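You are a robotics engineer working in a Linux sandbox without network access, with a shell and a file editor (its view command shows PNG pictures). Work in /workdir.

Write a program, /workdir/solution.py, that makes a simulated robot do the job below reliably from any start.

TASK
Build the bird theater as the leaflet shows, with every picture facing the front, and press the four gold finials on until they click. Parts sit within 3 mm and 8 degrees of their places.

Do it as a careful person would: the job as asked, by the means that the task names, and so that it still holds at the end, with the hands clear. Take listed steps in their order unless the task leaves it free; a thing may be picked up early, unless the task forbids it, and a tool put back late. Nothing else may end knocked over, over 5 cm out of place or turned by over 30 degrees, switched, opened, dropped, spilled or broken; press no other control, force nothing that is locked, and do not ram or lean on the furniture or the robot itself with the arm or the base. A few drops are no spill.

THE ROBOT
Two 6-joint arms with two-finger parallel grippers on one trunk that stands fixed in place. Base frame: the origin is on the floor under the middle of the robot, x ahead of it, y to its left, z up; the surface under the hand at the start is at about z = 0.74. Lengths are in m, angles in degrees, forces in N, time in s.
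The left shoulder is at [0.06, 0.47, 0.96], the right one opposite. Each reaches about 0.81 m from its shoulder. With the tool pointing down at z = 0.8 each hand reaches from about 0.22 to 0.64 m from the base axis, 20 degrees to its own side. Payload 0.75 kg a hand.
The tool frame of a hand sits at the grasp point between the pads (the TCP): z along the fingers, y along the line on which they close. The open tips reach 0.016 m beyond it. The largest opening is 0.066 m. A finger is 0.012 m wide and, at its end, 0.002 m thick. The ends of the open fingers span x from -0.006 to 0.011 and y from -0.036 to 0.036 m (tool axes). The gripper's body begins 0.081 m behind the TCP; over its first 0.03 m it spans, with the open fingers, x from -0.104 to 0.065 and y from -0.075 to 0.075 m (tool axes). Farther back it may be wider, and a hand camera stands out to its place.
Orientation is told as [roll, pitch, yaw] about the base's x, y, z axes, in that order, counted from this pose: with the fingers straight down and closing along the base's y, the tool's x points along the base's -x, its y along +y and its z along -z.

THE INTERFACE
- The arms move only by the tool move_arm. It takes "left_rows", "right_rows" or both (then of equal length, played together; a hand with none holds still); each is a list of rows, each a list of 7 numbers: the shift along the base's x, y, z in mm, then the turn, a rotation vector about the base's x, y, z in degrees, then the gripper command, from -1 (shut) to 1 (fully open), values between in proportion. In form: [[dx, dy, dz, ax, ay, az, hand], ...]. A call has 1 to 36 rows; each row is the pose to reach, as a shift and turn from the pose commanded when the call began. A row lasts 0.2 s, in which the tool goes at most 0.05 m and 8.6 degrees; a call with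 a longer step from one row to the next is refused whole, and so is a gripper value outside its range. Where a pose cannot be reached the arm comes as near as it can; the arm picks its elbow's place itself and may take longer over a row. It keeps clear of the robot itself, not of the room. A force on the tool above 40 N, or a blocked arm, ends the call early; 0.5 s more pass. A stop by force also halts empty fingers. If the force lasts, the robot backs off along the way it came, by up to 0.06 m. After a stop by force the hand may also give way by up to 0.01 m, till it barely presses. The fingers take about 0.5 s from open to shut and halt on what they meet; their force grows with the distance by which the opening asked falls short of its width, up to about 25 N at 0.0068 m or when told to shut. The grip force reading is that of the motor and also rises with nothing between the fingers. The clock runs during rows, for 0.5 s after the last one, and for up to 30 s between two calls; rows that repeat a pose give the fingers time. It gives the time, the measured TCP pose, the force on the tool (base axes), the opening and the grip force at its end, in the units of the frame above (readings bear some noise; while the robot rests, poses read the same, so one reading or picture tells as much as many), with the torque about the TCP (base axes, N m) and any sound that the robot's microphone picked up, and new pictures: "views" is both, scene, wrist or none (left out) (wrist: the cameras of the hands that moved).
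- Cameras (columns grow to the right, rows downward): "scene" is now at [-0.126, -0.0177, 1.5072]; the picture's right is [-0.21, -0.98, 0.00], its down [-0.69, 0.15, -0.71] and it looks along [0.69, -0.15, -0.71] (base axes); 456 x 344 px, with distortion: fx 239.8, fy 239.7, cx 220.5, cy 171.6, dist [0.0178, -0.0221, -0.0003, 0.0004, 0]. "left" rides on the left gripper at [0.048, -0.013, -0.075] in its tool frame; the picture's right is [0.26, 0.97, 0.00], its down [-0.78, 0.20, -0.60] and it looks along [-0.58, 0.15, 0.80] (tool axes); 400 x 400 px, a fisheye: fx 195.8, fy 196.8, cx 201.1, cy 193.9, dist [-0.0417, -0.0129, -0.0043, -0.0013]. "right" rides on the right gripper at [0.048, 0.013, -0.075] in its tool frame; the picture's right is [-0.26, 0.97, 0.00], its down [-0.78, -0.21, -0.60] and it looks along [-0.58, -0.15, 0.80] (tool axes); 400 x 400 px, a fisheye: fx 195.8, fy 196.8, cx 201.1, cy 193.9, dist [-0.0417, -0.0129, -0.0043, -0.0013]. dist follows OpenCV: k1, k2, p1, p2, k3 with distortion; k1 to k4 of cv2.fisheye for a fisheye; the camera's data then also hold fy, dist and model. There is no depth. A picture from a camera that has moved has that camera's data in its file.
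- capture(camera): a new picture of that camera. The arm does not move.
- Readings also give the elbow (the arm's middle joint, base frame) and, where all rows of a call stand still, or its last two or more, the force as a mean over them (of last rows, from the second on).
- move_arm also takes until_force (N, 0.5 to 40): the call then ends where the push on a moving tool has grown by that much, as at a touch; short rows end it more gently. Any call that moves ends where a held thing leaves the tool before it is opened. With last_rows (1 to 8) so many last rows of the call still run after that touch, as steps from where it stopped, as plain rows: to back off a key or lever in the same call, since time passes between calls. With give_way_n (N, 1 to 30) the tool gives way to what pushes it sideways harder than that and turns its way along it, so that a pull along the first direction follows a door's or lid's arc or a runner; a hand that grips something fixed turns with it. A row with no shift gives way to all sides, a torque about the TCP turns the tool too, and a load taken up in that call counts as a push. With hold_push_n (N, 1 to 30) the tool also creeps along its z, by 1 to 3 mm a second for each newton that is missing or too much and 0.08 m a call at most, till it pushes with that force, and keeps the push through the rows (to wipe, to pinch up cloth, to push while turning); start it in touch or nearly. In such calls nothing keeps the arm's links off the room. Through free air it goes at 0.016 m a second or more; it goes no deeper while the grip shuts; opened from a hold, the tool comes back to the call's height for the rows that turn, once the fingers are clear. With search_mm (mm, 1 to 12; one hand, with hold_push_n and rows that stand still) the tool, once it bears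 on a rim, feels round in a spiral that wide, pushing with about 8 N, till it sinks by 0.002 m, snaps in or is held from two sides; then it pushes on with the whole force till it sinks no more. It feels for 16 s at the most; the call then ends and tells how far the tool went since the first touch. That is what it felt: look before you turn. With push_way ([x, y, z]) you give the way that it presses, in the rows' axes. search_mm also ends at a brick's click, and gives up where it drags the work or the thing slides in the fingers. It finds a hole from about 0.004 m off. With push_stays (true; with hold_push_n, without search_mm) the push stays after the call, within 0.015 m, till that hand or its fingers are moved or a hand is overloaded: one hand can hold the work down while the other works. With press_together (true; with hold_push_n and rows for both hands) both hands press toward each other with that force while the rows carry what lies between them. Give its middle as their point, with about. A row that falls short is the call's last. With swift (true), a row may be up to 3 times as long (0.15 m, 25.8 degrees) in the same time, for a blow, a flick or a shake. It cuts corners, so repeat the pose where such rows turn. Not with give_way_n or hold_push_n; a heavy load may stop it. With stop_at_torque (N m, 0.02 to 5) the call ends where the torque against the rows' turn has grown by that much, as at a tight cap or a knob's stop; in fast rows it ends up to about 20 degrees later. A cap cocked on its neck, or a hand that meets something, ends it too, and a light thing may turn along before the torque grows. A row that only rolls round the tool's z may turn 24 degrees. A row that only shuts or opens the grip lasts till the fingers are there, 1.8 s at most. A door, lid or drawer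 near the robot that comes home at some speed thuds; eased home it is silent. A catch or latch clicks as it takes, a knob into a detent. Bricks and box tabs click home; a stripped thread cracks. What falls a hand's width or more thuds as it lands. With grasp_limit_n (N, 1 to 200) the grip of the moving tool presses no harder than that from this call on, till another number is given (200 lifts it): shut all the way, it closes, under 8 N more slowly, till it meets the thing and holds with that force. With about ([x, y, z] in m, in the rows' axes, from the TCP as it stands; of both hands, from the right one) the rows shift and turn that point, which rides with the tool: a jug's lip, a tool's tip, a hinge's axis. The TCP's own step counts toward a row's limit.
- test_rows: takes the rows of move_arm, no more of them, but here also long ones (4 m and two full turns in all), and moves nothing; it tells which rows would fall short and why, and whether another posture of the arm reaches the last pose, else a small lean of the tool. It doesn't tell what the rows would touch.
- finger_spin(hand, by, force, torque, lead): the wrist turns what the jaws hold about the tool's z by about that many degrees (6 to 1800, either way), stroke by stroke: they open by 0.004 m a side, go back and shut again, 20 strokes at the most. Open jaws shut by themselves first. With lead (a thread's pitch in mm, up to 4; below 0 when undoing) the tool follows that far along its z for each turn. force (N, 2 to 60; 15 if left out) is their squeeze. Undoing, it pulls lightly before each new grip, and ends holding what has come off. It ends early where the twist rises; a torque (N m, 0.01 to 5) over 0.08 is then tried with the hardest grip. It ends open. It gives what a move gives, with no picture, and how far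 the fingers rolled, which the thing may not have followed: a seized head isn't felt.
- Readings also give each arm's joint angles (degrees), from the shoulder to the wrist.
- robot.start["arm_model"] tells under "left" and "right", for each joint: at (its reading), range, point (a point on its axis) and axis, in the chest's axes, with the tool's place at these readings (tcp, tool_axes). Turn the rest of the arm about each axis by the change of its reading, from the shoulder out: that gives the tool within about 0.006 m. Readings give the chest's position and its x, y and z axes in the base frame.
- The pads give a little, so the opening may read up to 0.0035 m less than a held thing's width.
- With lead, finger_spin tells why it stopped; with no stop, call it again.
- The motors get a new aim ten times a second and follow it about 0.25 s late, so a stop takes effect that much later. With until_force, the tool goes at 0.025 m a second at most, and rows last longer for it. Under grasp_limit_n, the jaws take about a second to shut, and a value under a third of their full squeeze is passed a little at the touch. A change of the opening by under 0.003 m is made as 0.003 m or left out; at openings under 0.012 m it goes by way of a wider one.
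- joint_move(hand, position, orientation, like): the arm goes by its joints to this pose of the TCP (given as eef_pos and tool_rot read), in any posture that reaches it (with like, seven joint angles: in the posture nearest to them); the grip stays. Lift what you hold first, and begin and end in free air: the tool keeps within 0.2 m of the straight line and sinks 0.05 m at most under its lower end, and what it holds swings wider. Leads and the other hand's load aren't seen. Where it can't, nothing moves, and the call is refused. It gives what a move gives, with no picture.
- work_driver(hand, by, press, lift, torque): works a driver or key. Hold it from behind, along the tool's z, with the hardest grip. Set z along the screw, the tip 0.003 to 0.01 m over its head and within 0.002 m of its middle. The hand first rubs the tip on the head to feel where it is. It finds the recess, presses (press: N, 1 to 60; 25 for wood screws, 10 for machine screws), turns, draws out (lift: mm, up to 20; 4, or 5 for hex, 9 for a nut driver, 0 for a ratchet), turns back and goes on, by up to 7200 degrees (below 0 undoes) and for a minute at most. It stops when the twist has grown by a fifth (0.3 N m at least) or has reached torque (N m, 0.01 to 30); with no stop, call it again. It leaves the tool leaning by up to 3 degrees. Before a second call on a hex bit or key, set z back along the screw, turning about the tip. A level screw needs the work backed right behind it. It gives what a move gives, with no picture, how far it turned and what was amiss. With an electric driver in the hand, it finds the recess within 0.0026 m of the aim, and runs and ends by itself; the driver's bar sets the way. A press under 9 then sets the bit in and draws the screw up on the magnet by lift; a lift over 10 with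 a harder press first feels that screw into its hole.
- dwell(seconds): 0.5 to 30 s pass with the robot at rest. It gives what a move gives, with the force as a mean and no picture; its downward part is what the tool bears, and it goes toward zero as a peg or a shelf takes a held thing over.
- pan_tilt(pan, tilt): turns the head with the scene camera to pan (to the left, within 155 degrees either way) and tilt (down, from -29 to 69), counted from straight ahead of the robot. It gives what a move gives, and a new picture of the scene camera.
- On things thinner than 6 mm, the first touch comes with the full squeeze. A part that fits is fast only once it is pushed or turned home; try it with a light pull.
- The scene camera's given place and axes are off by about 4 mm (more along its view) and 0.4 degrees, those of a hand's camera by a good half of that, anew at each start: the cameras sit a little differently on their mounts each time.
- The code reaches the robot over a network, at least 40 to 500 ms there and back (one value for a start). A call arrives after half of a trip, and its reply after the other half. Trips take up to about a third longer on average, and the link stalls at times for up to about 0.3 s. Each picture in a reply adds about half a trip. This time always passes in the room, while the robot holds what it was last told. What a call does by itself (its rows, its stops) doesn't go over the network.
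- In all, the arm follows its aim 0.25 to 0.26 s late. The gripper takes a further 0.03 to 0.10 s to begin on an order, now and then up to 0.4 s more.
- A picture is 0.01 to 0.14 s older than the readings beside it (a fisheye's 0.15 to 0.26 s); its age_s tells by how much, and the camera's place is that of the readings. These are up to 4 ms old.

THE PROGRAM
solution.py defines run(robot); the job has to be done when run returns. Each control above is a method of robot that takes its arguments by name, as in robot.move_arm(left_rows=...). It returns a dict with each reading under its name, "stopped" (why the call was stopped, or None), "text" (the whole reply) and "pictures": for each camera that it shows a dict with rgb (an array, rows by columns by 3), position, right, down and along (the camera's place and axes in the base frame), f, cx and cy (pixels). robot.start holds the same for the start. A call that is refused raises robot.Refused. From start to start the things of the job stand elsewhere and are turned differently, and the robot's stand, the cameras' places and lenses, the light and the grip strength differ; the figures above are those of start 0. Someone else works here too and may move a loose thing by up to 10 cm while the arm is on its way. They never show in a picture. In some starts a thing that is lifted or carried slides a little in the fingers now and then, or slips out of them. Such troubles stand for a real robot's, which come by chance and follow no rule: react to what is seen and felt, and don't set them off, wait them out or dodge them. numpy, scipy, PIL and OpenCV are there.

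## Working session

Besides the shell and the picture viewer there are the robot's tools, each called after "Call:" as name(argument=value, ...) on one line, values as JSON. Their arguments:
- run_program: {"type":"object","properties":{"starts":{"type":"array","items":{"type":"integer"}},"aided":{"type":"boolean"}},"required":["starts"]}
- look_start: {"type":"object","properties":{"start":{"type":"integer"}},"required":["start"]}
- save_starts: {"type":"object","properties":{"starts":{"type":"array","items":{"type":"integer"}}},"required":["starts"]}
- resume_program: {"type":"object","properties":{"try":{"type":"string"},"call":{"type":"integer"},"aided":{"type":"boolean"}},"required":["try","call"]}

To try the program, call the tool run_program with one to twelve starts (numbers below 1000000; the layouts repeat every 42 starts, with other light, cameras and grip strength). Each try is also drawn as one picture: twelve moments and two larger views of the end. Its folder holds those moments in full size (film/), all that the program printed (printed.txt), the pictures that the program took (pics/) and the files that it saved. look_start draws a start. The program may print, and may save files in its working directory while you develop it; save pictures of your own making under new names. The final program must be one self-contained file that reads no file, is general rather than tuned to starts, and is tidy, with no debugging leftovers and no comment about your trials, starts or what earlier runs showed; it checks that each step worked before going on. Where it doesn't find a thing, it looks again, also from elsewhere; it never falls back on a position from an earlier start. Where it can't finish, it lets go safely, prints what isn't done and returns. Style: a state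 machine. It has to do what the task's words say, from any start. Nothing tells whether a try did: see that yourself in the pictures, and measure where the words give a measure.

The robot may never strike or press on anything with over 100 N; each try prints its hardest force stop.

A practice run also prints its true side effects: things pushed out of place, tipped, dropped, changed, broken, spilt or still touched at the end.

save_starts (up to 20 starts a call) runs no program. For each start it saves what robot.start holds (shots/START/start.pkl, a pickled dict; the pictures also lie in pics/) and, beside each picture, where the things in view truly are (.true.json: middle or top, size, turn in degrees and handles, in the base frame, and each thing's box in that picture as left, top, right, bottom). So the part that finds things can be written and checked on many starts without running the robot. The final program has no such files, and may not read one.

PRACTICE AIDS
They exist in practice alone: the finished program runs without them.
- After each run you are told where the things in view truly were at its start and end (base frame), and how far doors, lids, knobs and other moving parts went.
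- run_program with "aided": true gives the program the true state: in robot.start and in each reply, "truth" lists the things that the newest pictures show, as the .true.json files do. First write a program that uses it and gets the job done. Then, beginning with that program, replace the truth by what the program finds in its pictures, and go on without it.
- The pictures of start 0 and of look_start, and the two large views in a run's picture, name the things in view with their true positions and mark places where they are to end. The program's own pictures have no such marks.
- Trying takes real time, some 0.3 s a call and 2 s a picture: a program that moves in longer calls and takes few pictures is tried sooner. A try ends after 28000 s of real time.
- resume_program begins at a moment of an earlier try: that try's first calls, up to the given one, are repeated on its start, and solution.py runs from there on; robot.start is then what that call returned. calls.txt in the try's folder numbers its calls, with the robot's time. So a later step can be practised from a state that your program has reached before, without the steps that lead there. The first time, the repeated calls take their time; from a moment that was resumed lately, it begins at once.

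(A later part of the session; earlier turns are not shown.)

```bash
cd /workdir/dev/src; cat 50_arm.py
```

```text
# ---------------------------------------------------------------------------------------------
# The arms
# ---------------------------------------------------------------------------------------------
class Trouble(Exception):
    """A step did not go as it should."""


WIDE_OPEN = 66


def hand_at(point, yaw, tilt=0.0):
    """The tool's pose with its fingertips at a point, leaning toward the yaw's side, camera behind."""
    return shift(*point) @ turn(Z, yaw) @ turn(Y, 180 - tilt) @ shift(*-FINGERTIP)


def camera_pose(picture):
    u, _, vt = np.linalg.svd(np.stack([picture['right'], picture['down'], picture['along']], 1))
    return pose(u @ vt, np.array(picture['position']) * 1000)


class Servo:
    """Knows how far past a joint's goal the aim has to lie to get it through friction and sag."""
    STRAY = np.array([0.1, 0.12, 0.14, 0.12, 0.14, 0.15]) * DEG
    SCATTER = np.array([0.06, 0.07, 0.08, 0.08, 0.08, 0.1]) * DEG
    STIFFNESS = np.array([100, 330, 520, 55, 220, 15])

    def __init__(self, q):
        self.belief = Belief()
        self.aim = shift(z=8) @ forward(q)[0]
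        self.aim_error = Unknown(self.belief, np.zeros(6), spread((2, 2, 4), 1))
        self.sag = Unknown(self.belief, np.array([0, -0.16, -0.12, -0.6, -0.3, 0]) * DEG,
                           np.array([0.01, 0.04, 0.05, 0.3, 0.3, 0.01]) * DEG)
        self.friction = Unknown(self.belief, np.ones(6), np.array([0.4, 0.15, 0.2, 0.4, 0.4, 0.4]))
        self.stray = Unknown(self.belief, np.zeros(6), self.STRAY)

    def bearing(self, q, newtons):
        """The aim at which the tool, standing on something, pushes straight down with that force."""
        give = -newtons / 1000 * tool_jacobian(*forward(q)[:2])[2] / self.STIFFNESS
        return q + give + self.lead(q, np.clip(give / (0.3 * DEG), -1, 1))

    @staticmethod
    def band(load):
        return np.array([0.16, 0.45 + 0.09 * abs(load[1]), 0.47, 0.17, 0.22, 0.17]) * DEG

    def lead(self, q, way):
        """Aim minus angle for joints that move (way +-1) or are to stay (way 0)."""
        load = forward(q)[2]
        return self.sag.value * load + self.stray.value + way * self.friction.value * self.band(load)

    def learn(self, aimed, way, q, travel):
        """Takes in where the joints came to rest after a free move."""
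        self.stray.fade(np.exp(-travel / (25 * DEG) - 0.02), self.STRAY)
        T, twists, load = forward(q)
        by_aim = np.linalg.solve(tool_jacobian(T, twists) + 1e-3 * np.eye(6),
                                 np.block([[np.eye(3), np.zeros((3, 3))], [np.zeros((3, 3)), T[:3, :3]]]))
        slopes = np.hstack([-by_aim, np.diag(load), np.diag(way * self.band(load)), np.eye(6)])
        misses = aimed - q - self.lead(q, way)
        self.belief.measure(slopes, misses, self.SCATTER / np.maximum(np.abs(way) ** 4, 0.01))
        error, self.aim_error.value = self.aim_error.value, np.zeros(6)
        self.aim = shift(*error[:3]) @ self.aim @ exp(np.r_[0, 0, 0, error[3:]])

    def lose_aim(self, q):
        """After a stop the robot aims at about where it stands."""
        self.aim = forward(q)[0]
        self.aim_error.reset(np.zeros(6), spread(6, 1.2))


class Arm:
    """One arm: its readings, its estimated errors, its camera and the rows that take it somewhere."""
    PLAY = np.array([0.035, 0.035, 0.04, 0.06, 0.06, 0.06]) * DEG

    def __init__(self, belief, side, start):
        self.belief, self.side, self.sign = belief, side, 1 if side == 'left' else -1
        self.base = Body(belief, 'shoulder', None, SHOULDER[side], spread(3, 0.3))
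        self.offsets = Unknown(belief, np.zeros(6), np.array([1, 1, 1, 2.5, 2.5, 3]) * DEG)
        self.flex = Unknown(belief, np.zeros(6), np.array([0.001, 0.03, 0.05, 0.6, 0.6, 0.001]) * DEG)
        self.play = Unknown(belief, np.zeros(6), self.PLAY)
        self.q = None
        self.read(start)
        picture = start['pictures'][side]
        mount = inv(SHOULDER[side] @ forward(self.q)[0]) @ camera_pose(picture)
        self.camera, self.lens = Body(belief, 'camera', self, mount, spread(2.3, 0.2)), Lens(picture)
        self.servo, self.grip, self.held = Servo(self.q), WIDE_OPEN, None

    def read(self, reply):
        """Takes the joint angles from a reply, refined by the tool pose in it."""
        q = np.delete(reply[self.side + '_joint angles'], 2) * JOINT_SIGNS[self.side] * DEG
        told = pose(Rotation.from_euler('xyz', reply[self.side + '_tool_rot'], degrees=True).as_matrix(),
                    np.array(reply[self.side + '_eef_pos']) * 1000) @ turn(Y, 180)
        T, twists, _ = forward(q)
        weights = 1 / spread(0.1, 0.05)
        rows = np.vstack([tool_jacobian(T, twists) * weights[:, None], np.eye(6) / (0.04 * DEG)])
        misses = np.r_[difference(SHOULDER[self.side] @ T, told) * weights, np.zeros(6)]
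        q = q + np.linalg.lstsq(rows, misses, rcond=None)[0]
        self.travel = 0 if self.q is None else np.abs(q - self.q).max()
        self.play.fade(np.exp(-self.travel / (4 * DEG) - 0.03), self.PLAY)
        self.q, self.opening = q, reply[self.side + '_opening'] * 1000

    def error(self, q):
        """True minus read joint angles."""
        return self.offsets.value + self.play.value + self.flex.value * forward(q)[2]

    def pose_at(self, q):
        return self.base.pose @ forward(q + self.error(q))[0]

    @property
    def pose(self):
        return self.pose_at(self.q)

    def locate(self):
        base, slopes = self.base.locate()
        T, twists, load = forward(self.q + self.error(self.q))
        slopes[:, self.offsets.span] = slopes[:, self.play.span] = twists = adjoint(base) @ twists
        slopes[:, self.flex.span] = twists * load
        return base @ T, slopes

    def joints_for(self, T, near=None):
        """The readings at which the tool truly has this pose, or None."""
        near = np.array([0, 0, 1.5, 0, 1.5, 0]) if near is None else near
        q = inverse(inv(self.base.pose) @ T, near)
        if q is None:
            return None
        q = q - self.error(q)
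        return q if (q > JOINT_RANGE[0]).all() and (q < JOINT_RANGE[1]).all() else None

    def line(self, goal, pace, start=None):
        """Joint angles, row by row, along the straight line to a pose. pace: mm a row."""
        q = self.q if start is None else start
        begin = self.pose_at(q)
        change = difference(begin, goal)
        path = []
        for part in eased(max(norm(change[:3]) / pace, norm(change[3:]) / DEG / min(5.5, pace / 3))):
            q = self.joints_for(displaced(begin, part * change), q)
            if q is None:
                raise Trouble('the %s arm cannot reach there' % self.side)
            path.append(q)
        return path

    def swing(self, goal, pace, start=None):
        """Joint angles, row by row, for turning all joints evenly to a pose."""
        start, end = self.q if start is None else start, self.joints_for(goal)
        if end is None:
            raise Trouble('the %s arm cannot reach there' % self.side)
        poses = [forward(start + part * (end - start))[0] for part in np.linspace(0, 1, 9)]
        steps = np.array([difference(a, b) for a, b in zip(poses, poses[1:])])
        rows = 8 * max(norm(steps[:, :3], axis=1).max() / pace, norm(steps[:, 3:], axis=1).max() / (6.5 * DEG))
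        return [start + part * (end - start) for part in eased(rows)]

    def trim(self, goal, point, weights):
        """Joint angles that bring a point of the tool nearer to its goal. Since a joint never stops
        just where it should, only those are moved that gain more than they scatter."""
        T, twists, _ = forward(self.q + self.error(self.q))
        twists, T = adjoint(self.base.pose) @ twists, self.base.pose @ T
        miss = difference(T @ shift(*point), goal @ shift(*point)) * weights
        slopes = tool_jacobian(T @ shift(*point), twists) * weights[:, None]
        options = []
        for chosen in itertools.product((0, 1), repeat=6):
            some = slopes * chosen
            step = np.linalg.solve(some.T @ some + np.eye(6), some.T @ miss)
            options.append((norm(some @ step - miss) ** 2 + ((some * Servo.SCATTER) ** 2).sum(), step))
        return self.q + min(options, key=lambda option: option[0])[1]

    def rows(self, path, hold):
        """Aims for a path: first the slack is taken up, and last, unless they are to hold against a
        load, the joints are relieved so that they do not creep on. Also gives the way of each joint."""
        steps = np.diff([self.q] + path, axis=0)
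        ways, way = [], np.zeros(6)
        for step in steps:
            way = np.clip(way + step / (0.02 * DEG), -1, 1)
            ways.append(way)
        goals = [(self.q, ways[0])] + list(zip(path, ways)) + [(path[-1], way)] * 2 + [(path[-1], way * hold)]
        return [q + self.servo.lead(q, w) for q, w in goals], way

    def finger_poses(self, T, opening):
        return [(s, T @ shift(y=s * max(opening, 0) / 2)) for s in (1, -1)]

    def things(self, T=None):
        """The solids of the hand."""
        T = self.pose if T is None else T
        return [(PALM + [CAMERA_HOUSING], T)] + [(FINGER[s], at) for s, at in self.finger_poses(T, self.opening)]

    def points(self, T, opening):
        """Points all over the hand."""
        return np.vstack([apply(T, PALM_POINTS)] + [apply(at, FINGER_POINTS * [1, s, 1])
                                                    for s, at in self.finger_poses(T, opening)])

    def find_fingers(self, rgb):
        """Learns from the fingers' outline how the camera sits on the hand."""
        points, tangents = [], []
        for s, at in self.finger_poses(np.eye(4), self.opening):
            corners = apply(at, FINGER_OUTLINE * [1, s, 1])
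            for a, b, parts in zip(corners, corners[1:], (10, 4, 12)):
                points += [a + part * (b - a) for part in (np.arange(parts) + 1) / (parts + 1)]
                tangents += [s * (b - a)] * parts
        grey, mount = cv2.GaussianBlur(rgb.mean(2), (0, 0), 0.7), self.camera.local.value
        for reach in (16, 10, 6, 3):
            seen = apply(inv(mount), points)
            pixels = self.lens.project(seen)
            normals = (self.lens.project(seen + 1e-3 * np.array(tangents) @ mount[:3, :3]) - pixels)[:, ::-1] * [-1, 1]
            normals /= norm(normals, axis=1, keepdims=True)
            steps = np.arange(-reach - 3, reach + 3.1, 0.5)
            shades = sample(grey, along(pixels, normals, steps))
            rise = shades[:, 2:] - shades[:, :-2]
            score = rise[:, 4:-4] * (shades[:, :-10] < 85)
            each, k = np.arange(len(points)), score.argmax(1) + 4
            shifts = steps[k + 1] + 0.5 * summit(rise[each, k - 1], rise[each, k], rise[each, k + 1])
            slopes, step = -self.lens.slope(seen, normals), np.zeros(6)
            prior = np.diag(spread(2.3, 0.2) ** -2.0)
            for width in (reach, reach / 3, 0.7, 0.5):
                weights = (score.max(1) > 14) / (1 + ((shifts - slopes @ step) / width) ** 2) ** 2
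                step = np.linalg.solve(slopes.T * weights @ slopes / 0.25 + prior,
                                       slopes.T * weights @ shifts / 0.25 - prior @ log(inv(self.camera.local.value) @ mount))
            shifts += slopes @ log(inv(self.camera.local.value) @ mount)
            mount = mount @ exp(step)
        if weights.sum() < 0.4 * len(points):
            return False
        by_state = np.zeros((len(points), len(self.belief.cov)))
        by_state[:, self.camera.local.span] = slopes
        self.belief.measure(by_state, shifts, 0.6 / np.sqrt(weights + 1e-6))
        return True


def eased(rows):
    """Fractions of a way, one for each row, with a gentle start and end."""
    count = max(1, int(np.ceil(rows)))
    speeds = np.r_[0.5, np.ones(count - 1), 0.5] if count > 1 else np.ones(1)
    return np.cumsum(speeds) / speeds.sum()


class Rig:
    """The robot and what it has seen: moves the arms, takes pictures and keeps the belief up to date."""

    def __init__(self, robot):
        self.robot, self.belief = robot, Belief()
        self.left, self.right = self.arms = [Arm(self.belief, side, robot.start) for side in ('left', 'right')]
        self.head = Body(self.belief, 'head', None, np.eye(4), spread(5, 0.5))
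        self.head_lens = Lens(robot.start['pictures']['scene'])
        self.bodies, self.views, self.heard = {}, [], ''

    def add(self, name, carrier, local, sigma):
        self.bodies[name] = Body(self.belief, name, carrier, local, sigma)
        return self.bodies[name]

    def send(self, aims, **options):
        """Plays joint aims, given for each arm that is to move."""
        count, rows = max(map(len, aims.values())), {}
        for arm, path in aims.items():
            poses = [forward(q)[0] for q in path + path[-1:] * (count - len(path))]
            rows[arm.side + '_rows'] = [(difference(arm.servo.aim, T) / spread(1, 1)).tolist() + [arm.grip / 33 - 1]
                                        for T in poses]
            arm.servo.aim = poses[-1]
        reply = self.robot.move_arm(**rows, **options)
        self.heard += reply.get('heard', '')
        for arm in self.arms:
            arm.read(reply)
        cut_short = [arm for arm in aims if reply['stopped'] or arm.side + ' hand out of reach' in reply['text']]
        for arm in cut_short:
            arm.servo.lose_aim(arm.q)
        if cut_short:
            raise Trouble(reply['stopped'] or 'an arm fell short')

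    def move(self, paths, free=True, hold=False):
        """Follows a joint path with each arm. free: nothing but the arm's own friction is in the way."""
        for first in range(0, max(map(len, paths.values())), 32):
            plans = {arm: arm.rows(path[first:first + 32], hold) for arm, path in paths.items() if path[first:]}
            self.send({arm: aims for arm, (aims, _) in plans.items()})
            for arm, (aims, way) in plans.items():
                if free:
                    arm.servo.learn(aims[-2], way, arm.q, arm.travel)

    def set_grip(self, openings):
        """Opens or shuts the fingers while the arms stand still."""
        for arm, opening in openings.items():
            arm.grip = opening
        self.send({arm: [arm.q + arm.servo.lead(arm.q, 0)] * 4 for arm in openings})

    def settle(self, arm, goal, point=FINGERTIP, within=0.5, weights=1 / spread((1, 1, 1.5), 0.8), tries=6):
        """Corrects the arm in free air until a point of the tool is at its goal. Gives the last miss."""
        for _ in range(tries):
            miss = norm(difference(arm.pose @ shift(*point), goal @ shift(*point)) * weights)
            q = arm.trim(goal, point, weights)
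            if miss < within or np.abs(q - arm.q).max() < 1e-9:
                break
            self.move({arm: [q]})
        return norm(difference(arm.pose @ shift(*point), goal @ shift(*point)) * weights)

    def picture(self, arm):
        return self.robot.capture(camera=arm.side)['pictures'][arm.side]['rgb'].astype(np.float32)

    def observe(self, lens, rgb, camera):
        """Fits the belief to a picture, and keeps the picture for searching."""
        hands = [thing for arm in self.arms for thing in arm.things()]
        report = self.belief.observe(lens, rgb, camera, [body for body in self.bodies.values() if not body.lost], hands)
        to_board = inv(self.bodies['board'].pose)
        self.views.append(View(lens, rgb, to_board @ camera.pose, [(solids, to_board @ T) for solids, T in hands]))
        return report

    def look(self, arm):
        return self.observe(arm.lens, self.picture(arm), arm.camera)

    def search(self, name):
        to_board = inv(self.bodies['board'].pose)
        return Search(self.views, {other: to_board @ body.pose for other, body in self.bodies.items()
                                   if other != name and not body.lost}, name)
```

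```bash
cd /workdir/dev/src; cat 60_skills.py
```

```text
# ---------------------------------------------------------------------------------------------
# Moving about the board
# ---------------------------------------------------------------------------------------------
CRUISE_HEIGHT = BOARD_TOP + POST_TOP + 25
FINE = 1 / spread((1, 1, 3), 1.5)
TABLE_AND_STAND = [box((200, 1200), both(900), (700, BOARD_TOP - 10), TABLE), box((-300, 215), both(700), (700, 836), BLACK)]
BEHIND_BOARD = [Solid([(x + 0.35 * z, y, z) for x in (185, 400) for y in both(300) for z in (-10, 300)], TABLE)]


def gap(points, things, limit=15.0):
    """The least distance, up to a limit, between points and things."""
    low, high = points.min(0), points.max(0)
    for solids, T in things:
        middles = apply(T, [solid.middle for solid in solids])
        outside = norm(middles - np.clip(middles, low, high), axis=1)
        near = [solid for solid, far in zip(solids, outside) if far < solid.radius + limit]
        local = apply(inv(T), points) if near else None
        for solid in near:
            close = local[(np.abs(local - solid.middle) < solid.half + limit).all(1)]
            limit = min(limit, solid.distance(close).min(initial=limit))
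    return limit


def crowding(distance):
    return np.inf if distance < 2 else max(0, 8 - distance) / 6


class Worker(Rig):
    """Ways of moving about the board and of taking, aligning and releasing parts."""

    def __init__(self, robot):
        super().__init__(robot)
        self.board = self.floor = self.home = None

    def other(self, arm):
        return self.left if arm is self.right else self.right

    def outline(self, arm, T):
        """Points all over a hand and what it holds."""
        points = arm.points(T, max(arm.opening, arm.grip))
        if arm.held:
            points = np.vstack([points, apply(T @ arm.held.local.value, SKINS[arm.held.name][0])])
        return points

    def things(self, *spared):
        """What stands on the board."""
        return [(SOLIDS[name], body.pose) for name, body in self.bodies.items()
                if body not in spared and not body.lost and not isinstance(body.carrier, Arm)]

    def room(self):
        return [(TABLE_AND_STAND, np.eye(4)), (BEHIND_BOARD, self.home)]

    def aloft(self, arm, T):
        return shift(z=max(0, CRUISE_HEIGHT - self.outline(arm, T)[:, 2].min())) @ T

    def route(self, arm, goal):
        """Up, across above everything on the board, and down to the goal."""
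        path = arm.line(self.aloft(arm, arm.pose), 20)
        for q in arm.swing(self.aloft(arm, goal), 28 if arm.held else 38, path[-1]):
            raised = arm.joints_for(self.aloft(arm, arm.pose_at(q)), q)
            path.append(q if raised is None else raised)
        return path + arm.line(goal, 20, path[-1])

    def hands_meet(self, paths):
        count = max(map(len, paths.values()))
        for row in list(range(0, count, 2)) + [count]:
            left, right = [arm.pose_at(paths[arm][:row + 1][-1]) if arm in paths else arm.pose for arm in self.arms]
            if gap(self.outline(self.left, left), self.right.things(right), 25) < 25:
                return True
        return False

    def travel(self, goals):
        """Takes arms to their goals; if the hands would meet on the way, they step aside first."""
        paths = {arm: self.route(arm, goal) for arm, goal in goals.items()}
        if self.hands_meet(paths):
            for arm in self.arms:
                if not arm.held and (arm not in goals or len(goals) == 2):
                    self.move({arm: self.route(arm, self.aside(arm))})
            paths = {arm: self.route(arm, goal) for arm, goal in goals.items()}
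        self.move(paths)

    @staticmethod
    def aside(arm):
        return hand_at((340, arm.sign * 430, 1000), 0)

    def go(self, arm, goal, pace=12, **options):
        self.move({arm: arm.line(goal, pace)}, **options)

    def strain(self, arm, T, rise=0.0):
        """How awkward a pose, and the way up from it, is for an arm."""
        q, top = arm.joints_for(T), arm.joints_for(shift(z=rise) @ T)
        if q is None or top is None:
            return np.inf
        q = np.array([q, top]) / DEG
        elbow, wrist = q[:, 2].min(), q[:, 4].min()
        if elbow < 33 or wrist < 15 or np.abs(q[:, 3]).max() > 100 or np.abs(q[:, 5]).max() > 160 or q[:, 4].max() > 117:
            return np.inf
        return (max(0, 70 - elbow) / 25) ** 2 + (max(0, 35 - wrist) / 20) ** 2 + (q[0, 5] / 250) ** 2

    def watch(self, arm, busy):
        """A pose from which a hand's camera sees the theater, clear of where the other hand will be."""
        others = [thing for T in busy for thing in self.other(arm).things(T)]
        for x, y, z, yaw, tilt in ((-150, 50, 95, 15, 50), (-160, 100, 135, 30, 45), (-120, 190, 160, 55, 40)):
            T = self.board.pose @ hand_at((x, arm.sign * y, z), -arm.sign * yaw, tilt)
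            points = arm.points(T, WIDE_OPEN)
            if self.strain(arm, T, 50) < np.inf and gap(points, self.things() + self.room()) > 10 and gap(points, others, 30) >= 30:
                return T
        return self.aside(arm)

    def peer(self, point, height, turned):
        """An arm and a pose of it from which its camera sees a point of the board from close by."""
        options = []
        for arm, tilt, rise in itertools.product(self.arms, (0, 15, 30), (0, 30, 80)):
            dx, dy, _ = point - arm.base.pose[:3, 3]
            T = hand_at(point + Z * (height + rise), np.arctan2(dy, dx) / DEG + turned, tilt)
            cost = self.strain(arm, T, 80) + rise / 20 + tilt / 30
            if cost < 6:
                options.append((cost + crowding(gap(arm.points(T, WIDE_OPEN), self.things() + self.room()) - 6), arm, T))
        cost, arm, T = min(options, key=lambda option: option[0], default=(np.inf, None, None))
        return (arm, T) if cost < np.inf else (None, None)

    # --- the board ---
    def station(self, arm):
        """Where the board should lie for an arm to work on the theater."""
        x = self.home[0, 3]
        x = min(x, max(400, x - (70 if x < 510 else 135)))
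        return shift(x, 45 if arm is self.left else -110 - 1.1 * max(0, x - 400), BOARD_TOP)

    def handle(self, arm, goal):
        """Where a hand best takes the board: at the cutouts' rack or at a card stand."""
        if arm is self.right:
            options = [Grasp(hand_at((RACK[0], RACK[1] + y, 4), 90), 26, 44, abs(y) / 100) for y in (0, -60, 60, -30, 30)]
        else:
            options = [Grasp(hand_at((*STANDS[k], 8), -90), 18, 38, cost) for cost, k in enumerate((3, 4, 1, 2))]
        held = [self.bodies[name] for name in (*SLOTS, *GROOVES) if name in self.bodies]
        costs = [grasp.cost + self.strain(arm, self.board.pose @ grasp.tool, 130) + self.strain(arm, goal @ grasp.tool, 130)
                 + crowding(gap(arm.points(self.board.pose @ grasp.tool, grasp.opening), self.things(*held)))
                 for grasp in options]
        if min(costs) == np.inf:
            raise Trouble('the board cannot be taken hold of')
        return options[np.argmin(costs)]

    def slide_board(self, goal):
        """Slides the board over the table with both hands. Pushed away, its front is raised a little,
        since its feet may hang over the table's edge."""
        handles = {arm: self.handle(arm, goal) for arm in self.arms}
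        for arm, handle in handles.items():
            arm.grip = handle.opening
        self.travel({arm: self.board.pose @ shift(z=100) @ handle.tool for arm, handle in handles.items()})
        for height in (25, 0):
            for arm in self.arms:
                self.look(arm)
            self.move({arm: arm.line(self.board.pose @ shift(z=height) @ handle.tool, 15) for arm, handle in handles.items()})
        self.set_grip(dict.fromkeys(self.arms, 0))
        try:
            if any(abs(arm.opening - handle.width + 1) > 4 for arm, handle in handles.items()):
                raise Trouble('the board is not in both hands')
            self.drag(goal, 10 if goal[0, 3] > self.board.pose[0, 3] + 30 else 0)
        finally:
            self.set_grip({arm: handle.opening for arm, handle in handles.items()})
            self.move({arm: arm.line(shift(z=100) @ arm.pose, 15) for arm in self.arms})
        for arm in self.arms:
            self.look(arm)

    def drag(self, goal, lift):
        start = self.board.pose
        start = shift(*start[:3, 3]) @ turn(Z, heading(start))
        held = {arm: inv(start) @ arm.pose for arm in self.arms}
        change = difference(start, goal) * [1, 1, 0, 0, 0, 1]
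        up = [shift(z=z) for z in np.linspace(0, lift, 4)]
        way = [T @ start for T in up] + [up[-1] @ displaced(start, part * change) for part in eased(norm(change[:2]) / 6)]
        way += [T @ displaced(start, change) for T in up[::-1]]
        paths = {arm: [arm.joints_for(T @ held[arm], arm.q) for T in way] for arm in self.arms}
        if any(q is None for path in paths.values() for q in path):
            raise Trouble('the board cannot be taken that far')
        try:
            self.move(paths, free=False)
        finally:
            now, then = [np.array([T[:2, 3] for T in poses]) for poses in ([arm.pose for arm in held], held.values())]
            turned = turn(Z, (np.arctan2(*(now[0] - now[1])[::-1]) - np.arctan2(*(then[0] - then[1])[::-1])) / DEG)
            self.board.place(None, shift(*(now.mean(0) - turned[:2, :2] @ then.mean(0)), BOARD_TOP) @ turned,
                             spread((4, 4, 1), (0.1, 0.5, 0.8)))
            for name in self.bodies:
                self.unsettle(name, 2)

    def unsettle(self, name, amount=1.0):
        """Allows for what a jolt does to a thing."""
        body = self.bodies[name]
        if name == 'board' or isinstance(body.carrier, Arm):
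            return
        if name in SLOTS or name in GROOVES:
            body.local.loosen(amount * spread((0.2, 0.3, 0.05), (0.1, 0.8, 0.3)))
        elif name == 'floor' or body.carrier is self.floor:
            body.local.loosen(amount * spread((0.15, 0.15, 0.02), (0.03, 0.03, 0.1)))
        else:
            body.local.loosen(amount * spread((1, 1, 0.05), (0.05, 0.05, 1)), level_frame(name, body.local.value))

    # --- the parts ---
    def options(self, arm, name, T, grasp, opening, board, crowd):
        """The cost and the turn of the best of a part's like poses for a grasp, were the board at a given place."""
        best = np.inf, None
        moved, rise = board @ inv(self.board.pose), CRUISE_HEIGHT - T[2, 3]
        costs = [self.strain(arm, moved @ T @ alike @ grasp.tool, rise) for alike in ALIKE[name]]
        for k in np.argsort(costs):
            if costs[k] >= best[0]:
                break
            tool = T @ ALIKE[name][k] @ grasp.tool
            key = tool.round(1).tobytes(), opening
            if key not in crowd:
                crowd[key] = crowding(gap(arm.points(tool, opening), self.things(self.bodies[name])))
            cost = costs[k] + crowd[key] + crowding(gap(arm.points(moved @ tool, opening), self.room()) - 3)
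            best = min(best, (cost, ALIKE[name][k]), key=lambda option: option[0])
        return best

    def plan(self, name, start, goal, best=NO_PLAN):
        """The cheapest way to take a part from one pose to another, if it is cheaper than a given one."""
        here, crowd = self.board.pose, {}
        boards = [(None, 0)] + [(T, 1.5) for T in map(self.station, self.arms) if norm(difference(here, T)[:2]) > 25]
        for (slide, toll), arm, grasp in itertools.product(boards, self.arms, GRASPS[name]):
            board, cost, turns = here if slide is None else slide, toll + grasp.cost, []
            for T, opening in ((start, grasp.opening), (goal, grasp.width + 12)):
                if cost < best.cost:
                    more, turned = self.options(arm, name, T, grasp, opening, board, crowd)
                    cost, turns = cost + more, turns + [turned]
            if cost < best.cost:
                best = Plan(cost, slide, arm, grasp._replace(tool=turns[0] @ grasp.tool))
        return best

    def free_places(self, name):
        """Places on the board, near a part and with room around them, the best first."""
        part, board = self.bodies[name], self.board.pose
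        things = [(SOLIDS['board'][1:], board)] + self.things(part, self.board)
        arm = self.left if (inv(board) @ part.pose)[1, 3] > 0 else self.right
        places = [board @ shift(x, arm.sign * y) for x in range(-80, 101, 20) for y in range(130, 331, 20)]
        radius = norm(SKINS[name][0] - MIDDLES[name], axis=1).max()
        costs = [self.strain(arm, T @ hand_at((0, 0, 0), 0), 100) + norm(difference(T, part.pose)[:2]) / 200
                 - gap(apply(T, [(0, 0, 6)]), things, radius + 60) / 15 for T in places]
        return [places[k] for k in np.argsort(costs)]

    def loosen_hold(self, arm, amount):
        """Allows for a part's sliding and turning between the fingertips."""
        arm.held.local.loosen(amount * spread((1, 0.1, 1), (0.4, 1.6, 0.3)), inv(arm.held.local.value) @ shift(*FINGERTIP))

    def take(self, arm, part, grasp):
        """Shuts the fingers on a part."""
        self.set_grip({arm: 0})
        if not self.holds(arm, grasp.width):
            raise Trouble('the %s is not between the fingers' % part.name)
        off = log(inv(arm.pose) @ part.pose @ grasp.tool) * [1, 0, 1, 0, 1, 0]
        part.place(arm, exp(off) @ inv(grasp.tool), spread(0.2, 0.6))
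        arm.held = part
        self.loosen_hold(arm, 0.8)

    def guide(self, arm, goal, offsets, **options):
        """Leads the held part through places counted from its goal. Gives its height over the goal."""
        path = [arm.joints_for(goal @ shift(*offset) @ inv(arm.held.local.value), arm.q) for offset in offsets]
        if any(q is None for q in path):
            raise Trouble('the %s arm cannot reach there' % arm.side)
        self.move({arm: path}, free=False, **options)
        return (inv(goal) @ arm.held.pose)[2, 3]

    def lower(self, arm, goal, height, pace, **options):
        now = (inv(goal) @ arm.held.pose)[2, 3]
        return self.guide(arm, goal, [(0, 0, now + part * (height - now)) for part in eased(abs(height - now) / pace)], **options)

    def wiggle(self, arm, goal, height, size):
        """Rubs the held part lightly to and fro, so that it finds its way in."""
        u = np.linspace(0, 1, 32)[1:]
        swell = np.minimum(1, np.minimum(4 * u, 8 * (1 - u)))
        offsets = zip(size * swell * np.sin(8 * np.pi * u), 0.8 * size * np.sin(2 * np.pi * u), height + 0 * u)
        return self.guide(arm, goal, offsets, hold=True)

    def bear_down(self, arm, most):
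        """Pushes straight down, harder and harder, until something clicks. Tells whether it did."""
        q, newtons = arm.q, 1
        while newtons < most and not self.clicked():
            newtons += 3
            self.send({arm: [arm.servo.bearing(q, newtons - 2)] + [arm.servo.bearing(q, newtons)] * 2})
        self.send({arm: [arm.servo.bearing(arm.q, part * newtons) for part in np.linspace(1, 0, 5)]})
        return self.clicked()

    def clicked(self):
        return 'snap' in self.heard or 'click' in self.heard

    def holds(self, arm, width):
        return width - max(1.6, 0.2 * width) < arm.opening < width + 1.5

    def let_go(self, arm, opening, carrier):
        """Opens the fingers and draws them straight up."""
        part = arm.held
        part.place(carrier, inv(carrier.pose) @ part.pose, spread(1, 1.5))
        arm.held = None
        self.set_grip({arm: opening})
        self.go(arm, shift(z=45) @ arm.pose, 9)
```

```bash
cd /workdir/dev/src; cat 70_builder.py; cat ../harness.py ../e13.py ../mk ../mkr
```

```text
# ---------------------------------------------------------------------------------------------
# The state machine: each state is a method that returns the next one
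# ---------------------------------------------------------------------------------------------
class Builder(Worker):
    # Fingertips' x, y and z, yaw, tilt and opening for views of the whole board
    TOUR = [(-30, 260, 200, 0, 0, 66), (20, 240, 170, 90, 0, 38), (20, 210, 150, 65, 30, 66), (-30, 300, 150, 15, 25, 66)]
    TROUBLES_PER_STEP = 7

    def __init__(self, robot):
        super().__init__(robot)
        self.todo, self.troubles, self.tours = list(LEAFLET), 0, 0
        self.arm = self.grasp = self.turned = self.origin = None
        self.inspected = set()

    def run(self):
        state = self.survey
        while state:
            try:
                state = state()
            except (Trouble, self.robot.Refused) as trouble:
                state = self.troubled(trouble)

    def troubled(self, trouble):
        print('Trouble:', trouble)
        self.troubles += 1
        if self.troubles > self.TROUBLES_PER_STEP + 2:
            return None
        return self.recover if self.troubles <= self.TROUBLES_PER_STEP else self.give_up

    @property
    def step(self):
        return self.todo[0]

    @property
    def part(self):
        return self.bodies[self.step.name]

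    @property
    def goal(self):
        return self.floor.pose @ self.step.goal

    # --- finding things ---
    def survey(self):
        """Looks over the whole board with all three cameras, which also calibrates arms and cameras."""
        self.views, away = [], {arm: self.aside(arm) for arm in self.arms}
        if self.board:
            self.travel(away)
        else:
            self.move({arm: arm.swing(goal, 35) for arm, goal in away.items()})
        picture = self.robot.pan_tilt(pan=(0, 12, -12)[self.tours % 3], tilt=52)['pictures']['scene']
        rgb = picture['rgb'].astype(np.float32)
        self.head.place(None, camera_pose(picture), spread(5, 0.5))
        self.take_board(*find_board(self.head_lens, rgb, self.head.pose))
        self.observe(self.head_lens, rgb, self.head)
        x, y = min(self.board.pose[0, 3] - 120, 400), self.board.pose[1, 3] / 2
        x, lower = x + (0, 50, 20)[self.tours % 3], (0, 15, -30)[self.tours % 3]
        for k, (dx, dy, z, yaw, tilt, opening) in enumerate(self.TOUR):
            for arm in self.arms:
                arm.grip = opening
            self.travel({arm: hand_at((x + dx, y + arm.sign * (dy - lower), BOARD_TOP + z), -arm.sign * yaw, tilt) for arm in self.arms})
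            for arm in self.arms:
                rgb = self.picture(arm)
                if k < 2 and not self.tours:
                    arm.find_fingers(rgb)
                self.observe(arm.lens, rgb, arm.camera)
        if not self.tours:
            self.home = self.board.pose
        self.tours += 1
        return self.take_stock

    def take_board(self, T, score):
        sigma = spread((6, 6, 0.3), (0.05, 0.05, 1.5))
        if self.board is None:
            if score < 0.3:
                raise Trouble('the board is not to be seen')
            self.home, self.board = T, self.add('board', None, T, sigma)
            self.floor = self.add('floor', self.board, np.eye(4), spread((0.4, 0.4, 0.1), (0.05, 0.05, 0.3)))
            for name in ['green card', 'yellow card', 'brown card', 'red card', 'sky card', *SLOTS, 'roof', *WALLS, *FINIALS]:
                self.add(name, self.board, np.eye(4), sigma).lost = True
        elif score > 0.3 and norm(difference(self.board.pose, T)[:2]) > 25:
            self.board.place(None, T, sigma)

    def take_stock(self):
        """Finds the parts whose places are not known in the pictures at hand."""
        missing = [name for name, body in self.bodies.items() if body.lost and not self.find(name)]
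        if missing:
            raise Trouble('not found: ' + ', '.join(missing))
        return self.choose

    def find(self, name, reach=None):
        """Searches the pictures for a part, all over the board or near where it was."""
        part = self.bodies[name]
        middle = apply(inv(self.board.pose) @ part.pose, MIDDLES[name])
        found = self.search(name).on_board(*([both(reach, value) for value in middle[:2]] if reach else []))
        part.lost = found.presence < PRESENT
        if not part.lost:
            part.place(self.board, found.pose, spread(0.1, 0.1))
            self.unsettle(name, 1.5)
            self.inspected.discard(name)
        return not part.lost

    def inspect(self):
        """Looks from close by how the finials lie."""
        self.views, names = [], [name for name in self.interchangeable() if name not in self.inspected]
        for name, turned in zip(names * 2 if len(names) == 1 else names, (-30, 40, -30, 40)):
            arm, T = self.peer(apply(self.bodies[name].pose, MIDDLES[name]), 45, turned)
            if arm:
                arm.grip = WIDE_OPEN
                self.travel({arm: T})
                self.look(arm)
        if self.views and not all([self.find(name, 25) or self.find(name) for name in names]):
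            raise Trouble('a finial is gone')
        self.inspected.update(names)
        return self.choose

    def confirm(self, part, arms, least=0.35):
        """Looks at a part, and checks by its edges and colours that it is where it is thought to be."""
        self.views = []
        counts, shares = np.array([self.look(arm)[part.name] for arm in arms]).T
        presence = self.search(part.name).weigh(inv(self.board.pose) @ part.pose).presence
        if counts @ shares / (counts.sum() + 3) + 0.4 * presence < least:
            raise Trouble('the %s is not where it should be' % part.name)

    # --- planning ---
    def interchangeable(self):
        """The parts that would do for the next step."""
        if not self.step.entry or self.part.carrier is self.floor:
            return [self.step.name]
        return [step.name for step in self.todo if SOLIDS[step.name] is SOLIDS[self.step.name]]

    def choose(self):
        """Picks the part, the arm, the grasp and the place of the board for the next step."""
        if not self.todo:
            return self.put_back
        if self.step.name in FINIALS and self.part.carrier is self.board and not self.inspected.issuperset(self.interchangeable()):
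            return self.inspect
        for name in self.bodies:
            self.unsettle(name, 0.3)
        plan = NO_PLAN
        for name in self.interchangeable():
            better = self.plan(name, self.bodies[name].pose, self.goal, plan)
            if better is not plan:
                plan = better
                self.swap(name)
        if plan.cost > 5 and self.step.entry and self.detour(plan.cost - 2):
            return self.choose
        if plan is NO_PLAN:
            raise Trouble('there is no way to move the %s' % self.step.name)
        if plan.board is not None:
            self.slide_board(plan.board)
            self.inspected.clear()
            return self.choose
        self.arm, self.grasp = plan.arm, plan.grasp
        return self.fetch

    def swap(self, name):
        other = {name: self.step.name, self.step.name: name}
        self.todo = [step._replace(name=other.get(step.name, step.name)) for step in self.todo]

    def detour(self, limit):
        """Adds a step that lays the part down in a handier way, if that costs less than the limit."""
        best = limit, None
        for name in self.interchangeable():
            if name in SEATS:
                continue
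            place = self.free_places(name)[0]
            for T in [place @ turn(Z, yaw) @ rest for rest, turns in RESTS[name] for yaw in range(0, 360, 30)[:turns]]:
                cost = self.plan(name, T, self.goal, NO_PLAN._replace(cost=min(best[0], 5))).cost
                if cost < min(best[0], 5):
                    cost += self.plan(name, self.bodies[name].pose, T, NO_PLAN._replace(cost=best[0] - cost)).cost
                    if cost < best[0] - 1e-6:
                        best = cost, Step(name, inv(self.floor.pose) @ T, 0)
            if best[1]:
                self.swap(name)
                self.todo.insert(0, best[1])
                return True
        return False

    # --- putting a part in ---
    def fetch(self):
        """Takes the part, looking at it on the way down."""
        arm, part, grasp, other = self.arm, self.part, self.grasp, self.other(self.arm)
        tall = apply(part.pose, SKINS[part.name][0])[:, 2].max() - apply(part.pose @ grasp.tool, FINGERTIP)[2]
        view = self.watch(other, [part.pose @ grasp.tool, self.placing(inv(grasp.tool))])
        arm.grip, other.grip = grasp.opening, WIDE_OPEN
        goals = {arm: shift(z=tall + 40) @ part.pose @ grasp.tool}
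        if norm(difference(other.pose, view) / spread(1, 1)) > 10:
            goals[other] = view
        self.travel(goals)
        for height in (tall + 6, 0):
            self.unsettle(part.name)
            self.confirm(part, [arm], 0.35 if self.troubles else 0.45)
            self.go(arm, shift(z=height) @ part.pose @ grasp.tool, 10)
        self.settle(arm, part.pose @ grasp.tool, within=1.5, tries=3)
        self.origin = inv(self.floor.pose) @ part.pose
        self.take(arm, part, grasp)
        self.go(arm, shift(z=30) @ arm.pose, 6, free=False)
        return self.carry

    def placing(self, held):
        """The tool's pose at which a part that is held so sits at its goal."""
        grasp = self.grasp._replace(tool=inv(held))
        cost, turned = self.options(self.arm, self.step.name, self.goal, grasp, grasp.width + 12, self.board.pose, {})
        if cost == np.inf:
            raise Trouble('the %s cannot be set in as it is held' % self.step.name)
        return self.goal @ turned @ grasp.tool

    def over(self, height):
        """The tool's pose at which the held part is so high over its goal."""
        return shift(z=height) @ self.goal @ self.turned @ inv(self.part.local.value)

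    def carry(self):
        """Brings the part over its place."""
        arm, part = self.arm, self.part
        self.turned = inv(self.goal) @ self.placing(part.local.value) @ part.local.value
        self.travel({arm: self.over(self.step.entry + 22)})
        self.loosen_hold(arm, 2)
        self.confirm(part, [self.other(arm), arm])
        self.heard = ''
        return self.insert if self.step.entry else self.set_down

    def set_down(self):
        """Lays the part on the board."""
        self.go(self.arm, self.over(5), 6)
        self.lower(self.arm, self.goal @ self.turned, -1, 1.5)
        self.let_go(self.arm, self.grasp.width + 10, self.board)
        self.inspected.discard(self.todo.pop(0).name)
        return self.choose

    def insert(self):
        """Lines the part up, feels it into its opening and lowers it to its seat."""
        arm, part, entry = self.arm, self.part, self.step.entry
        for attempt in range(4):
            self.go(arm, self.over(entry + 5), 6, free=not attempt)
            self.loosen_hold(arm, 0.5 + attempt)
            self.confirm(part, [self.other(arm), arm])
            self.settle(arm, self.over(entry + 5), part.local.value[:3, 3], 0.9, FINE, 3)
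            goal = self.goal @ self.turned
            if self.lower(arm, goal, entry - 2.5, 1.5) > entry - 1.8:
                self.wiggle(arm, goal, entry - 2.5, 3.2 + 0.6 * attempt)
            if self.lower(arm, goal, entry - 7, 1.5, hold=True) < entry - 3.5:
                break
        else:
            raise Trouble('the %s does not go in' % part.name)
        for height in np.linspace(entry - 7, -2, int(entry / 20) + 2)[1:]:
            if self.lower(arm, goal, height, 4, hold=True) > max(height, 0) + 3:
                self.wiggle(arm, goal, height, 3)
        if part.name in FINIALS:
            self.bear_down(arm, 16)
        self.let_go(arm, max(14, self.grasp.width + 10), self.floor)
        return self.check

    def check(self):
        """Looks whether the part sits in its place."""
        part = self.part
        if part.name in FINIALS:
            part.place(self.floor, self.step.goal @ self.turned, spread(1, 1))
        self.confirm(part, [self.other(self.arm), self.arm], 0.25)
        middle = shift(*MIDDLES[part.name])
        miss = log(inv(self.goal @ self.turned @ middle) @ part.pose @ middle) / spread(1, 1)
        note('PLACED', part.name, miss)
        if part.name in FINIALS and not self.clicked():
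            return self.press
        if norm(miss[:2]) > 3 or abs(miss[2]) > 2.2 or norm(miss[3:5]) > 7:
            raise Trouble('the %s does not sit right' % part.name)
        self.todo.pop(0)
        self.troubles = 0
        return self.choose

    def press(self):
        """Presses a finial that has not clicked yet with the shut fingertips."""
        arm, top = self.arm, self.part.pose @ inv(self.turned)
        options = [(*self.options(arm, self.step.name, top, grasp, 0, self.board.pose, {}), grasp)
                   for grasp in grasps((0, 0, FINIAL_LENGTH), [0], (0, 15, 30), 0, 0)]
        cost, turned, grasp = min(options, key=lambda option: option[0] + option[2].cost)
        if cost == np.inf:
            raise Trouble('the %s is out of reach' % self.step.name)
        arm.grip, top = 0, top @ turned @ grasp.tool
        self.travel({arm: shift(z=20) @ top})
        self.look(arm)
        self.go(arm, shift(z=4) @ top, 6)
        self.settle(arm, shift(z=4) @ top, within=0.7, weights=FINE)
        self.go(arm, shift(z=-1.5) @ top, 1.5, free=False)
        self.bear_down(arm, 25)
        self.go(arm, shift(z=35) @ top, 8, free=False)
        if not self.clicked():
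            raise Trouble('the %s has not clicked' % self.step.name)
        arm.grip = WIDE_OPEN
        return self.check

    # --- after a trouble, and at the end ---
    def recover(self):
        """Finds out where the part has got to, and goes on from there."""
        arm = self.arm
        if arm and arm.held and self.holds(arm, self.grasp.width):
            return self.refind_in_hand
        if arm and arm.held:
            arm.held.place(self.board, inv(self.board.pose) @ arm.held.pose, spread(1, 1))
            arm.held.lost, arm.held = True, None
        self.withdraw()
        if self.board and self.todo and not self.part.lost:
            if self.part.carrier is self.floor:
                return self.choose
            if self.troubles < 2 and self.views and self.find(self.step.name):
                return self.choose
            self.part.lost = True
        return self.survey

    def withdraw(self):
        """Opens the fingers a little and lifts the hands clear."""
        self.set_grip({arm: min(max(arm.grip, arm.opening + 10), WIDE_OPEN) for arm in self.arms})
        self.move({arm: arm.line(self.aloft(arm, arm.pose), 12) for arm in self.arms}, free=False)

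    def refind_in_hand(self):
        """Lifts the part clear and measures anew how it is held."""
        arm, part = self.arm, self.part
        self.go(arm, self.aloft(arm, arm.pose), 8, free=False)
        self.views, part.lost = [], True
        for camera in (self.other(arm), arm):
            self.look(camera)
        to_board, tips = inv(self.board.pose), arm.pose @ shift(*FINGERTIP)
        found = self.search(part.name).in_hand(to_board @ part.pose, to_board @ tips)
        part.place(arm, inv(to_board @ arm.pose) @ found.pose, spread(0.3, 0.6))
        self.loosen_hold(arm, 1)
        return self.carry

    def put_back(self):
        """Slides the board back to where it lay."""
        goal = shift(x=-8) @ self.home
        if norm(difference(self.board.pose, goal)[:2]) > 20:
            self.slide_board(goal)
            return self.put_back
        self.travel({arm: self.aside(arm) for arm in self.arms})

    def give_up(self):
        print('Not done:', ', '.join(dict.fromkeys(step.name for step in self.todo)))
        self.todo = []
        self.withdraw()
        return self.put_back



# ---- development harness (not part of the final program) ----
import pickle, sys, time, os, io, traceback
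np.set_printoptions(precision=2, suppress=True, linewidth=200)
class _P(pickle.Pickler):
    def persistent_id(self, o):
        if isinstance(o, Lens): return ('lens', o.focal, o.middle, o.dist, o.fisheye, o.height, o.width)
        if isinstance(o, _Robot): return ('robot',)
    def reducer_override(self, o):
        return NotImplemented
_LENS = {}
class _U(pickle.Unpickler):
    robot = None
    def find_class(self, m, n):
        if n == 'Dev' and n not in globals(): n = 'Builder'
        return globals()[n] if n in globals() and not m.startswith(('numpy', 'scipy', 'builtins')) else super().find_class(m, n)
    def persistent_load(self, p):
        if p[0] == 'robot': return self.robot
        k = (tuple(p[1]), tuple(p[2]))
        if k not in _LENS:
            _LENS[k] = Lens(dict(f=p[1][0], fy=p[1][1], cx=p[2][0], cy=p[2][1], dist=p[3], model='fisheye' if p[4] else 'radial', rgb=np.zeros((p[5], p[6], 3))))
        return _LENS[k]
def _dump(o, path):
    import types
    m = sys.modules.setdefault(Lens.__module__, types.ModuleType(Lens.__module__))
    for k, v in list(globals().items()):
        if isinstance(v, type) and v.__module__ == Lens.__module__: setattr(m, k, v)
    with open(path, 'wb') as f: _P(f).dump(o)
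def _load(path, robot=None):
    with open(path, 'rb') as f:
        u = _U(f); u.robot = robot; return u.load()
class _Robot:
    def __init__(s, r): s.r = r; s.start = r.start; s.Refused = r.Refused; s.n = 0; s.t = 0; s.last = r.start; s.truth = r.start.get('truth'); s.log = []
    def __getattr__(s, k):
        def call(**kw):
            r = getattr(s.r, k)(**kw); s.n += 1; s.t = r.get('t', s.t)
            if 't' in r: s.last = r
            if r.get('truth'): s.truth = r['truth']
            s.log.append((s.n, k, kw, {a: b for a, b in r.items() if a != 'pictures'}))
            extra = [l for l in r.get('text', '').split('\n') if l and not l.startswith(('t:', 'left_', 'right_', 'chest', 'head pan', 'left joints', 'right joints')) and 'picture' not in l and k != 'capture']
            if extra or r.get('stopped'): note('  REPLY', r.get('stopped'), extra)
            return r
        return call
_R = None; _OUT = None; _K = [0]
def note(*a):
    print('[%d %.0fs]' % ((_R.n, _R.t) if _R else (0, 0)), *a, file=_OUT, flush=True)
_observe = Rig.observe
def _logged(self, lens, rgb, camera, *a, **k):
    if _R is None: return _observe(self, lens, rgb, camera, *a, **k)
    _K[0] += 1; side = camera.carrier.side if camera.carrier else 'head'
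    _dump((self, lens, rgb.astype(np.uint8), camera, _R.truth), 'obs/%04d.pkl' % _R.n)
    T0 = inv(camera.pose) @ self.bodies['board'].pose; t = time.process_time()
    rep = _observe(self, lens, rgb, camera, *a, **k)
    d = log(inv(camera.pose) @ self.bodies['board'].pose @ inv(T0))
    note('  look', side, 'jump %.1fmm %.2fdeg %.1fs' % (norm(d[:3]), norm(d[3:]) / DEG, time.process_time() - t), ' '.join('%s:%d/%.2f' % (n.replace(' card', '').replace('inial ', '').replace(' wall', 'W'), c, f) for n, (c, f) in rep.items() if c > 8))
    return rep
Rig.observe = _logged
def truth(name):
    return [(np.array(t['centre']) * 1000, t['yaw'], t['tilt']) for t in (_R.truth or []) if name in t['name']]
def run(robot):
    global _R, _OUT
    _OUT = open('out.txt', 'w'); os.makedirs('obs', exist_ok=True); os.makedirs('snap', exist_ok=True)
    _R = _Robot(robot)
    try: main(_R)
    except Exception:
        note(traceback.format_exc()); print(traceback.format_exc()[-400:])
    finally:
        pickle.dump(_R.log, open('log.pkl', 'wb'))
_move = Rig.move
def _checked(self, paths, **k):
    if _R is not None and 'board' in self.bodies:
        for arm, path in paths.items():
            if len(path) < 14 or not k.get('free', True): continue
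            best = min((gap(self.outline(arm, arm.pose_at(path[i])), self.things() + self.room()), i) for i in list(range(0, len(path), 3)) + [len(path) - 1])
            if best[0] < 4: note('  CLEAR', arm.side, 'things %.0f@%d of %d' % (best + (len(path),)))
    return _move(self, paths, **k)
Rig.move = _checked
_guide = Worker.guide
def _guided(self, arm, goal, offsets, **k):
    offsets = list(offsets); h = _guide(self, arm, goal, offsets, **k)
    note('  guide', len(offsets), 'to %.1f' % offsets[-1][2], six(inv(goal) @ arm.held.pose), self.robot.last[arm.side + '_ft_force'], arm.opening); return h
Worker.guide = _guided
def snap(o, name):
    _dump(o, 'snap/%s_%d.pkl' % (name, _R.n)); note('SNAP', name)
def six(T): return log(T) / spread(1, 1)
Rig.__getstate__ = lambda self: {**self.__dict__, 'views': []}
_weigh = Search.among
def _among(self, poses):
    f = _weigh(self, poses); self.last = f; return f
_on = Search.on_board
def _on_board(self, *a):
    t = time.process_time(); f = _on(self, *a)
    if _R is not None: note('  FIND', self.name, 'gain %.0f presence %.2f' % f[:2], apply(f.pose, MIDDLES[self.name]), 'x', f.pose[:3, 0], 'z', f.pose[:3, 2], '%.1fs' % (time.process_time() - t))
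    return f
Search.on_board = _on_board
_confirm = Builder.confirm
def _confirmed(self, part, arms, least=0.35):
    reps = []; look = self.look
    self.__dict__['_reps'] = None
    def spy(arm):
        r = Rig.look(self, arm); reps.append(r[part.name]); return r
    Builder.look = lambda s, arm: spy(arm)
    try: return _confirm(self, part, arms, least)
    finally:
        del Builder.look
        if len(reps) == len(arms):
            c, s = np.array(reps).T; p = self.search(part.name).weigh(inv(self.board.pose) @ part.pose).presence
            note('  CONFIRM', part.name, 'held' if isinstance(part.carrier, Arm) else part.carrier.name, '%.2f = e%.2f p%.2f' % (c @ s / (c.sum() + 3) + .4 * p, c @ s / (c.sum() + 3), p), six(part.local.value @ self.grasp.tool if 0 else inv(self.grasp.tool) @ inv(part.local.value)) if isinstance(part.carrier, Arm) else '')
Builder.confirm = _confirmed
_bear = Worker.bear_down
def _bearing(self, arm, most):
    n = _R.n; r = _bear(self, arm, most); note('  PRESS', r, 'calls', _R.n - n, [l[3][arm.side + '_ft_force'] for l in _R.log[n - _R.n - 1:]][-3:-1]); return r
Worker.bear_down = _bearing
_fb = find_board
def find_board(*a):
    r = _fb(*a)
    if _R is not None: note('  BOARD', r[0][:3, 3], r[1])
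    return r
def drive(w,state):
    while state:
        name=state.__name__
        if name in('choose','insert','press','recover'): snap(w,name+'_'+(w.step.name.replace(' ','') if w.todo else 'end'))
        t=time.process_time()
        try: state=state()
        except (Trouble,w.robot.Refused) as e: note('TROUBLE',name,e); state=w.troubled(e)
        note('STATE',name,'took %.1f'%(time.process_time()-t),w.step.name if w.todo else '',w.arm and w.arm.side,six(w.grasp.tool) if name=='choose' and w.grasp else '')
RESUME=None
def main(robot):
    if RESUME:
        w=_load(RESUME,robot); drive(w,getattr(w,os.path.basename(RESUME).split('_')[0]))
    else:
        w=Builder(robot); drive(w,w.survey)
#!/bin/bash
# mk [experiment files]: builds /workdir/solution.py with the harness, and dev/lib.py for offline use
cd /workdir/dev; cat src/*.py harness.py > lib.py; cat lib.py "$@" > ../solution.py; python3 -m py_compile ../solution.py
#!/bin/bash
# mkr RUN SNAPNAME : builds a program that goes on from a snapshot
cd /workdir/dev; f=$(ls /workdir/runs/$1/snap/$2*.pkl | head -1); echo "RESUME='$f'" > /tmp/res.py; ./mk ${EXP:-e13.py} /tmp/res.py; echo $f
```

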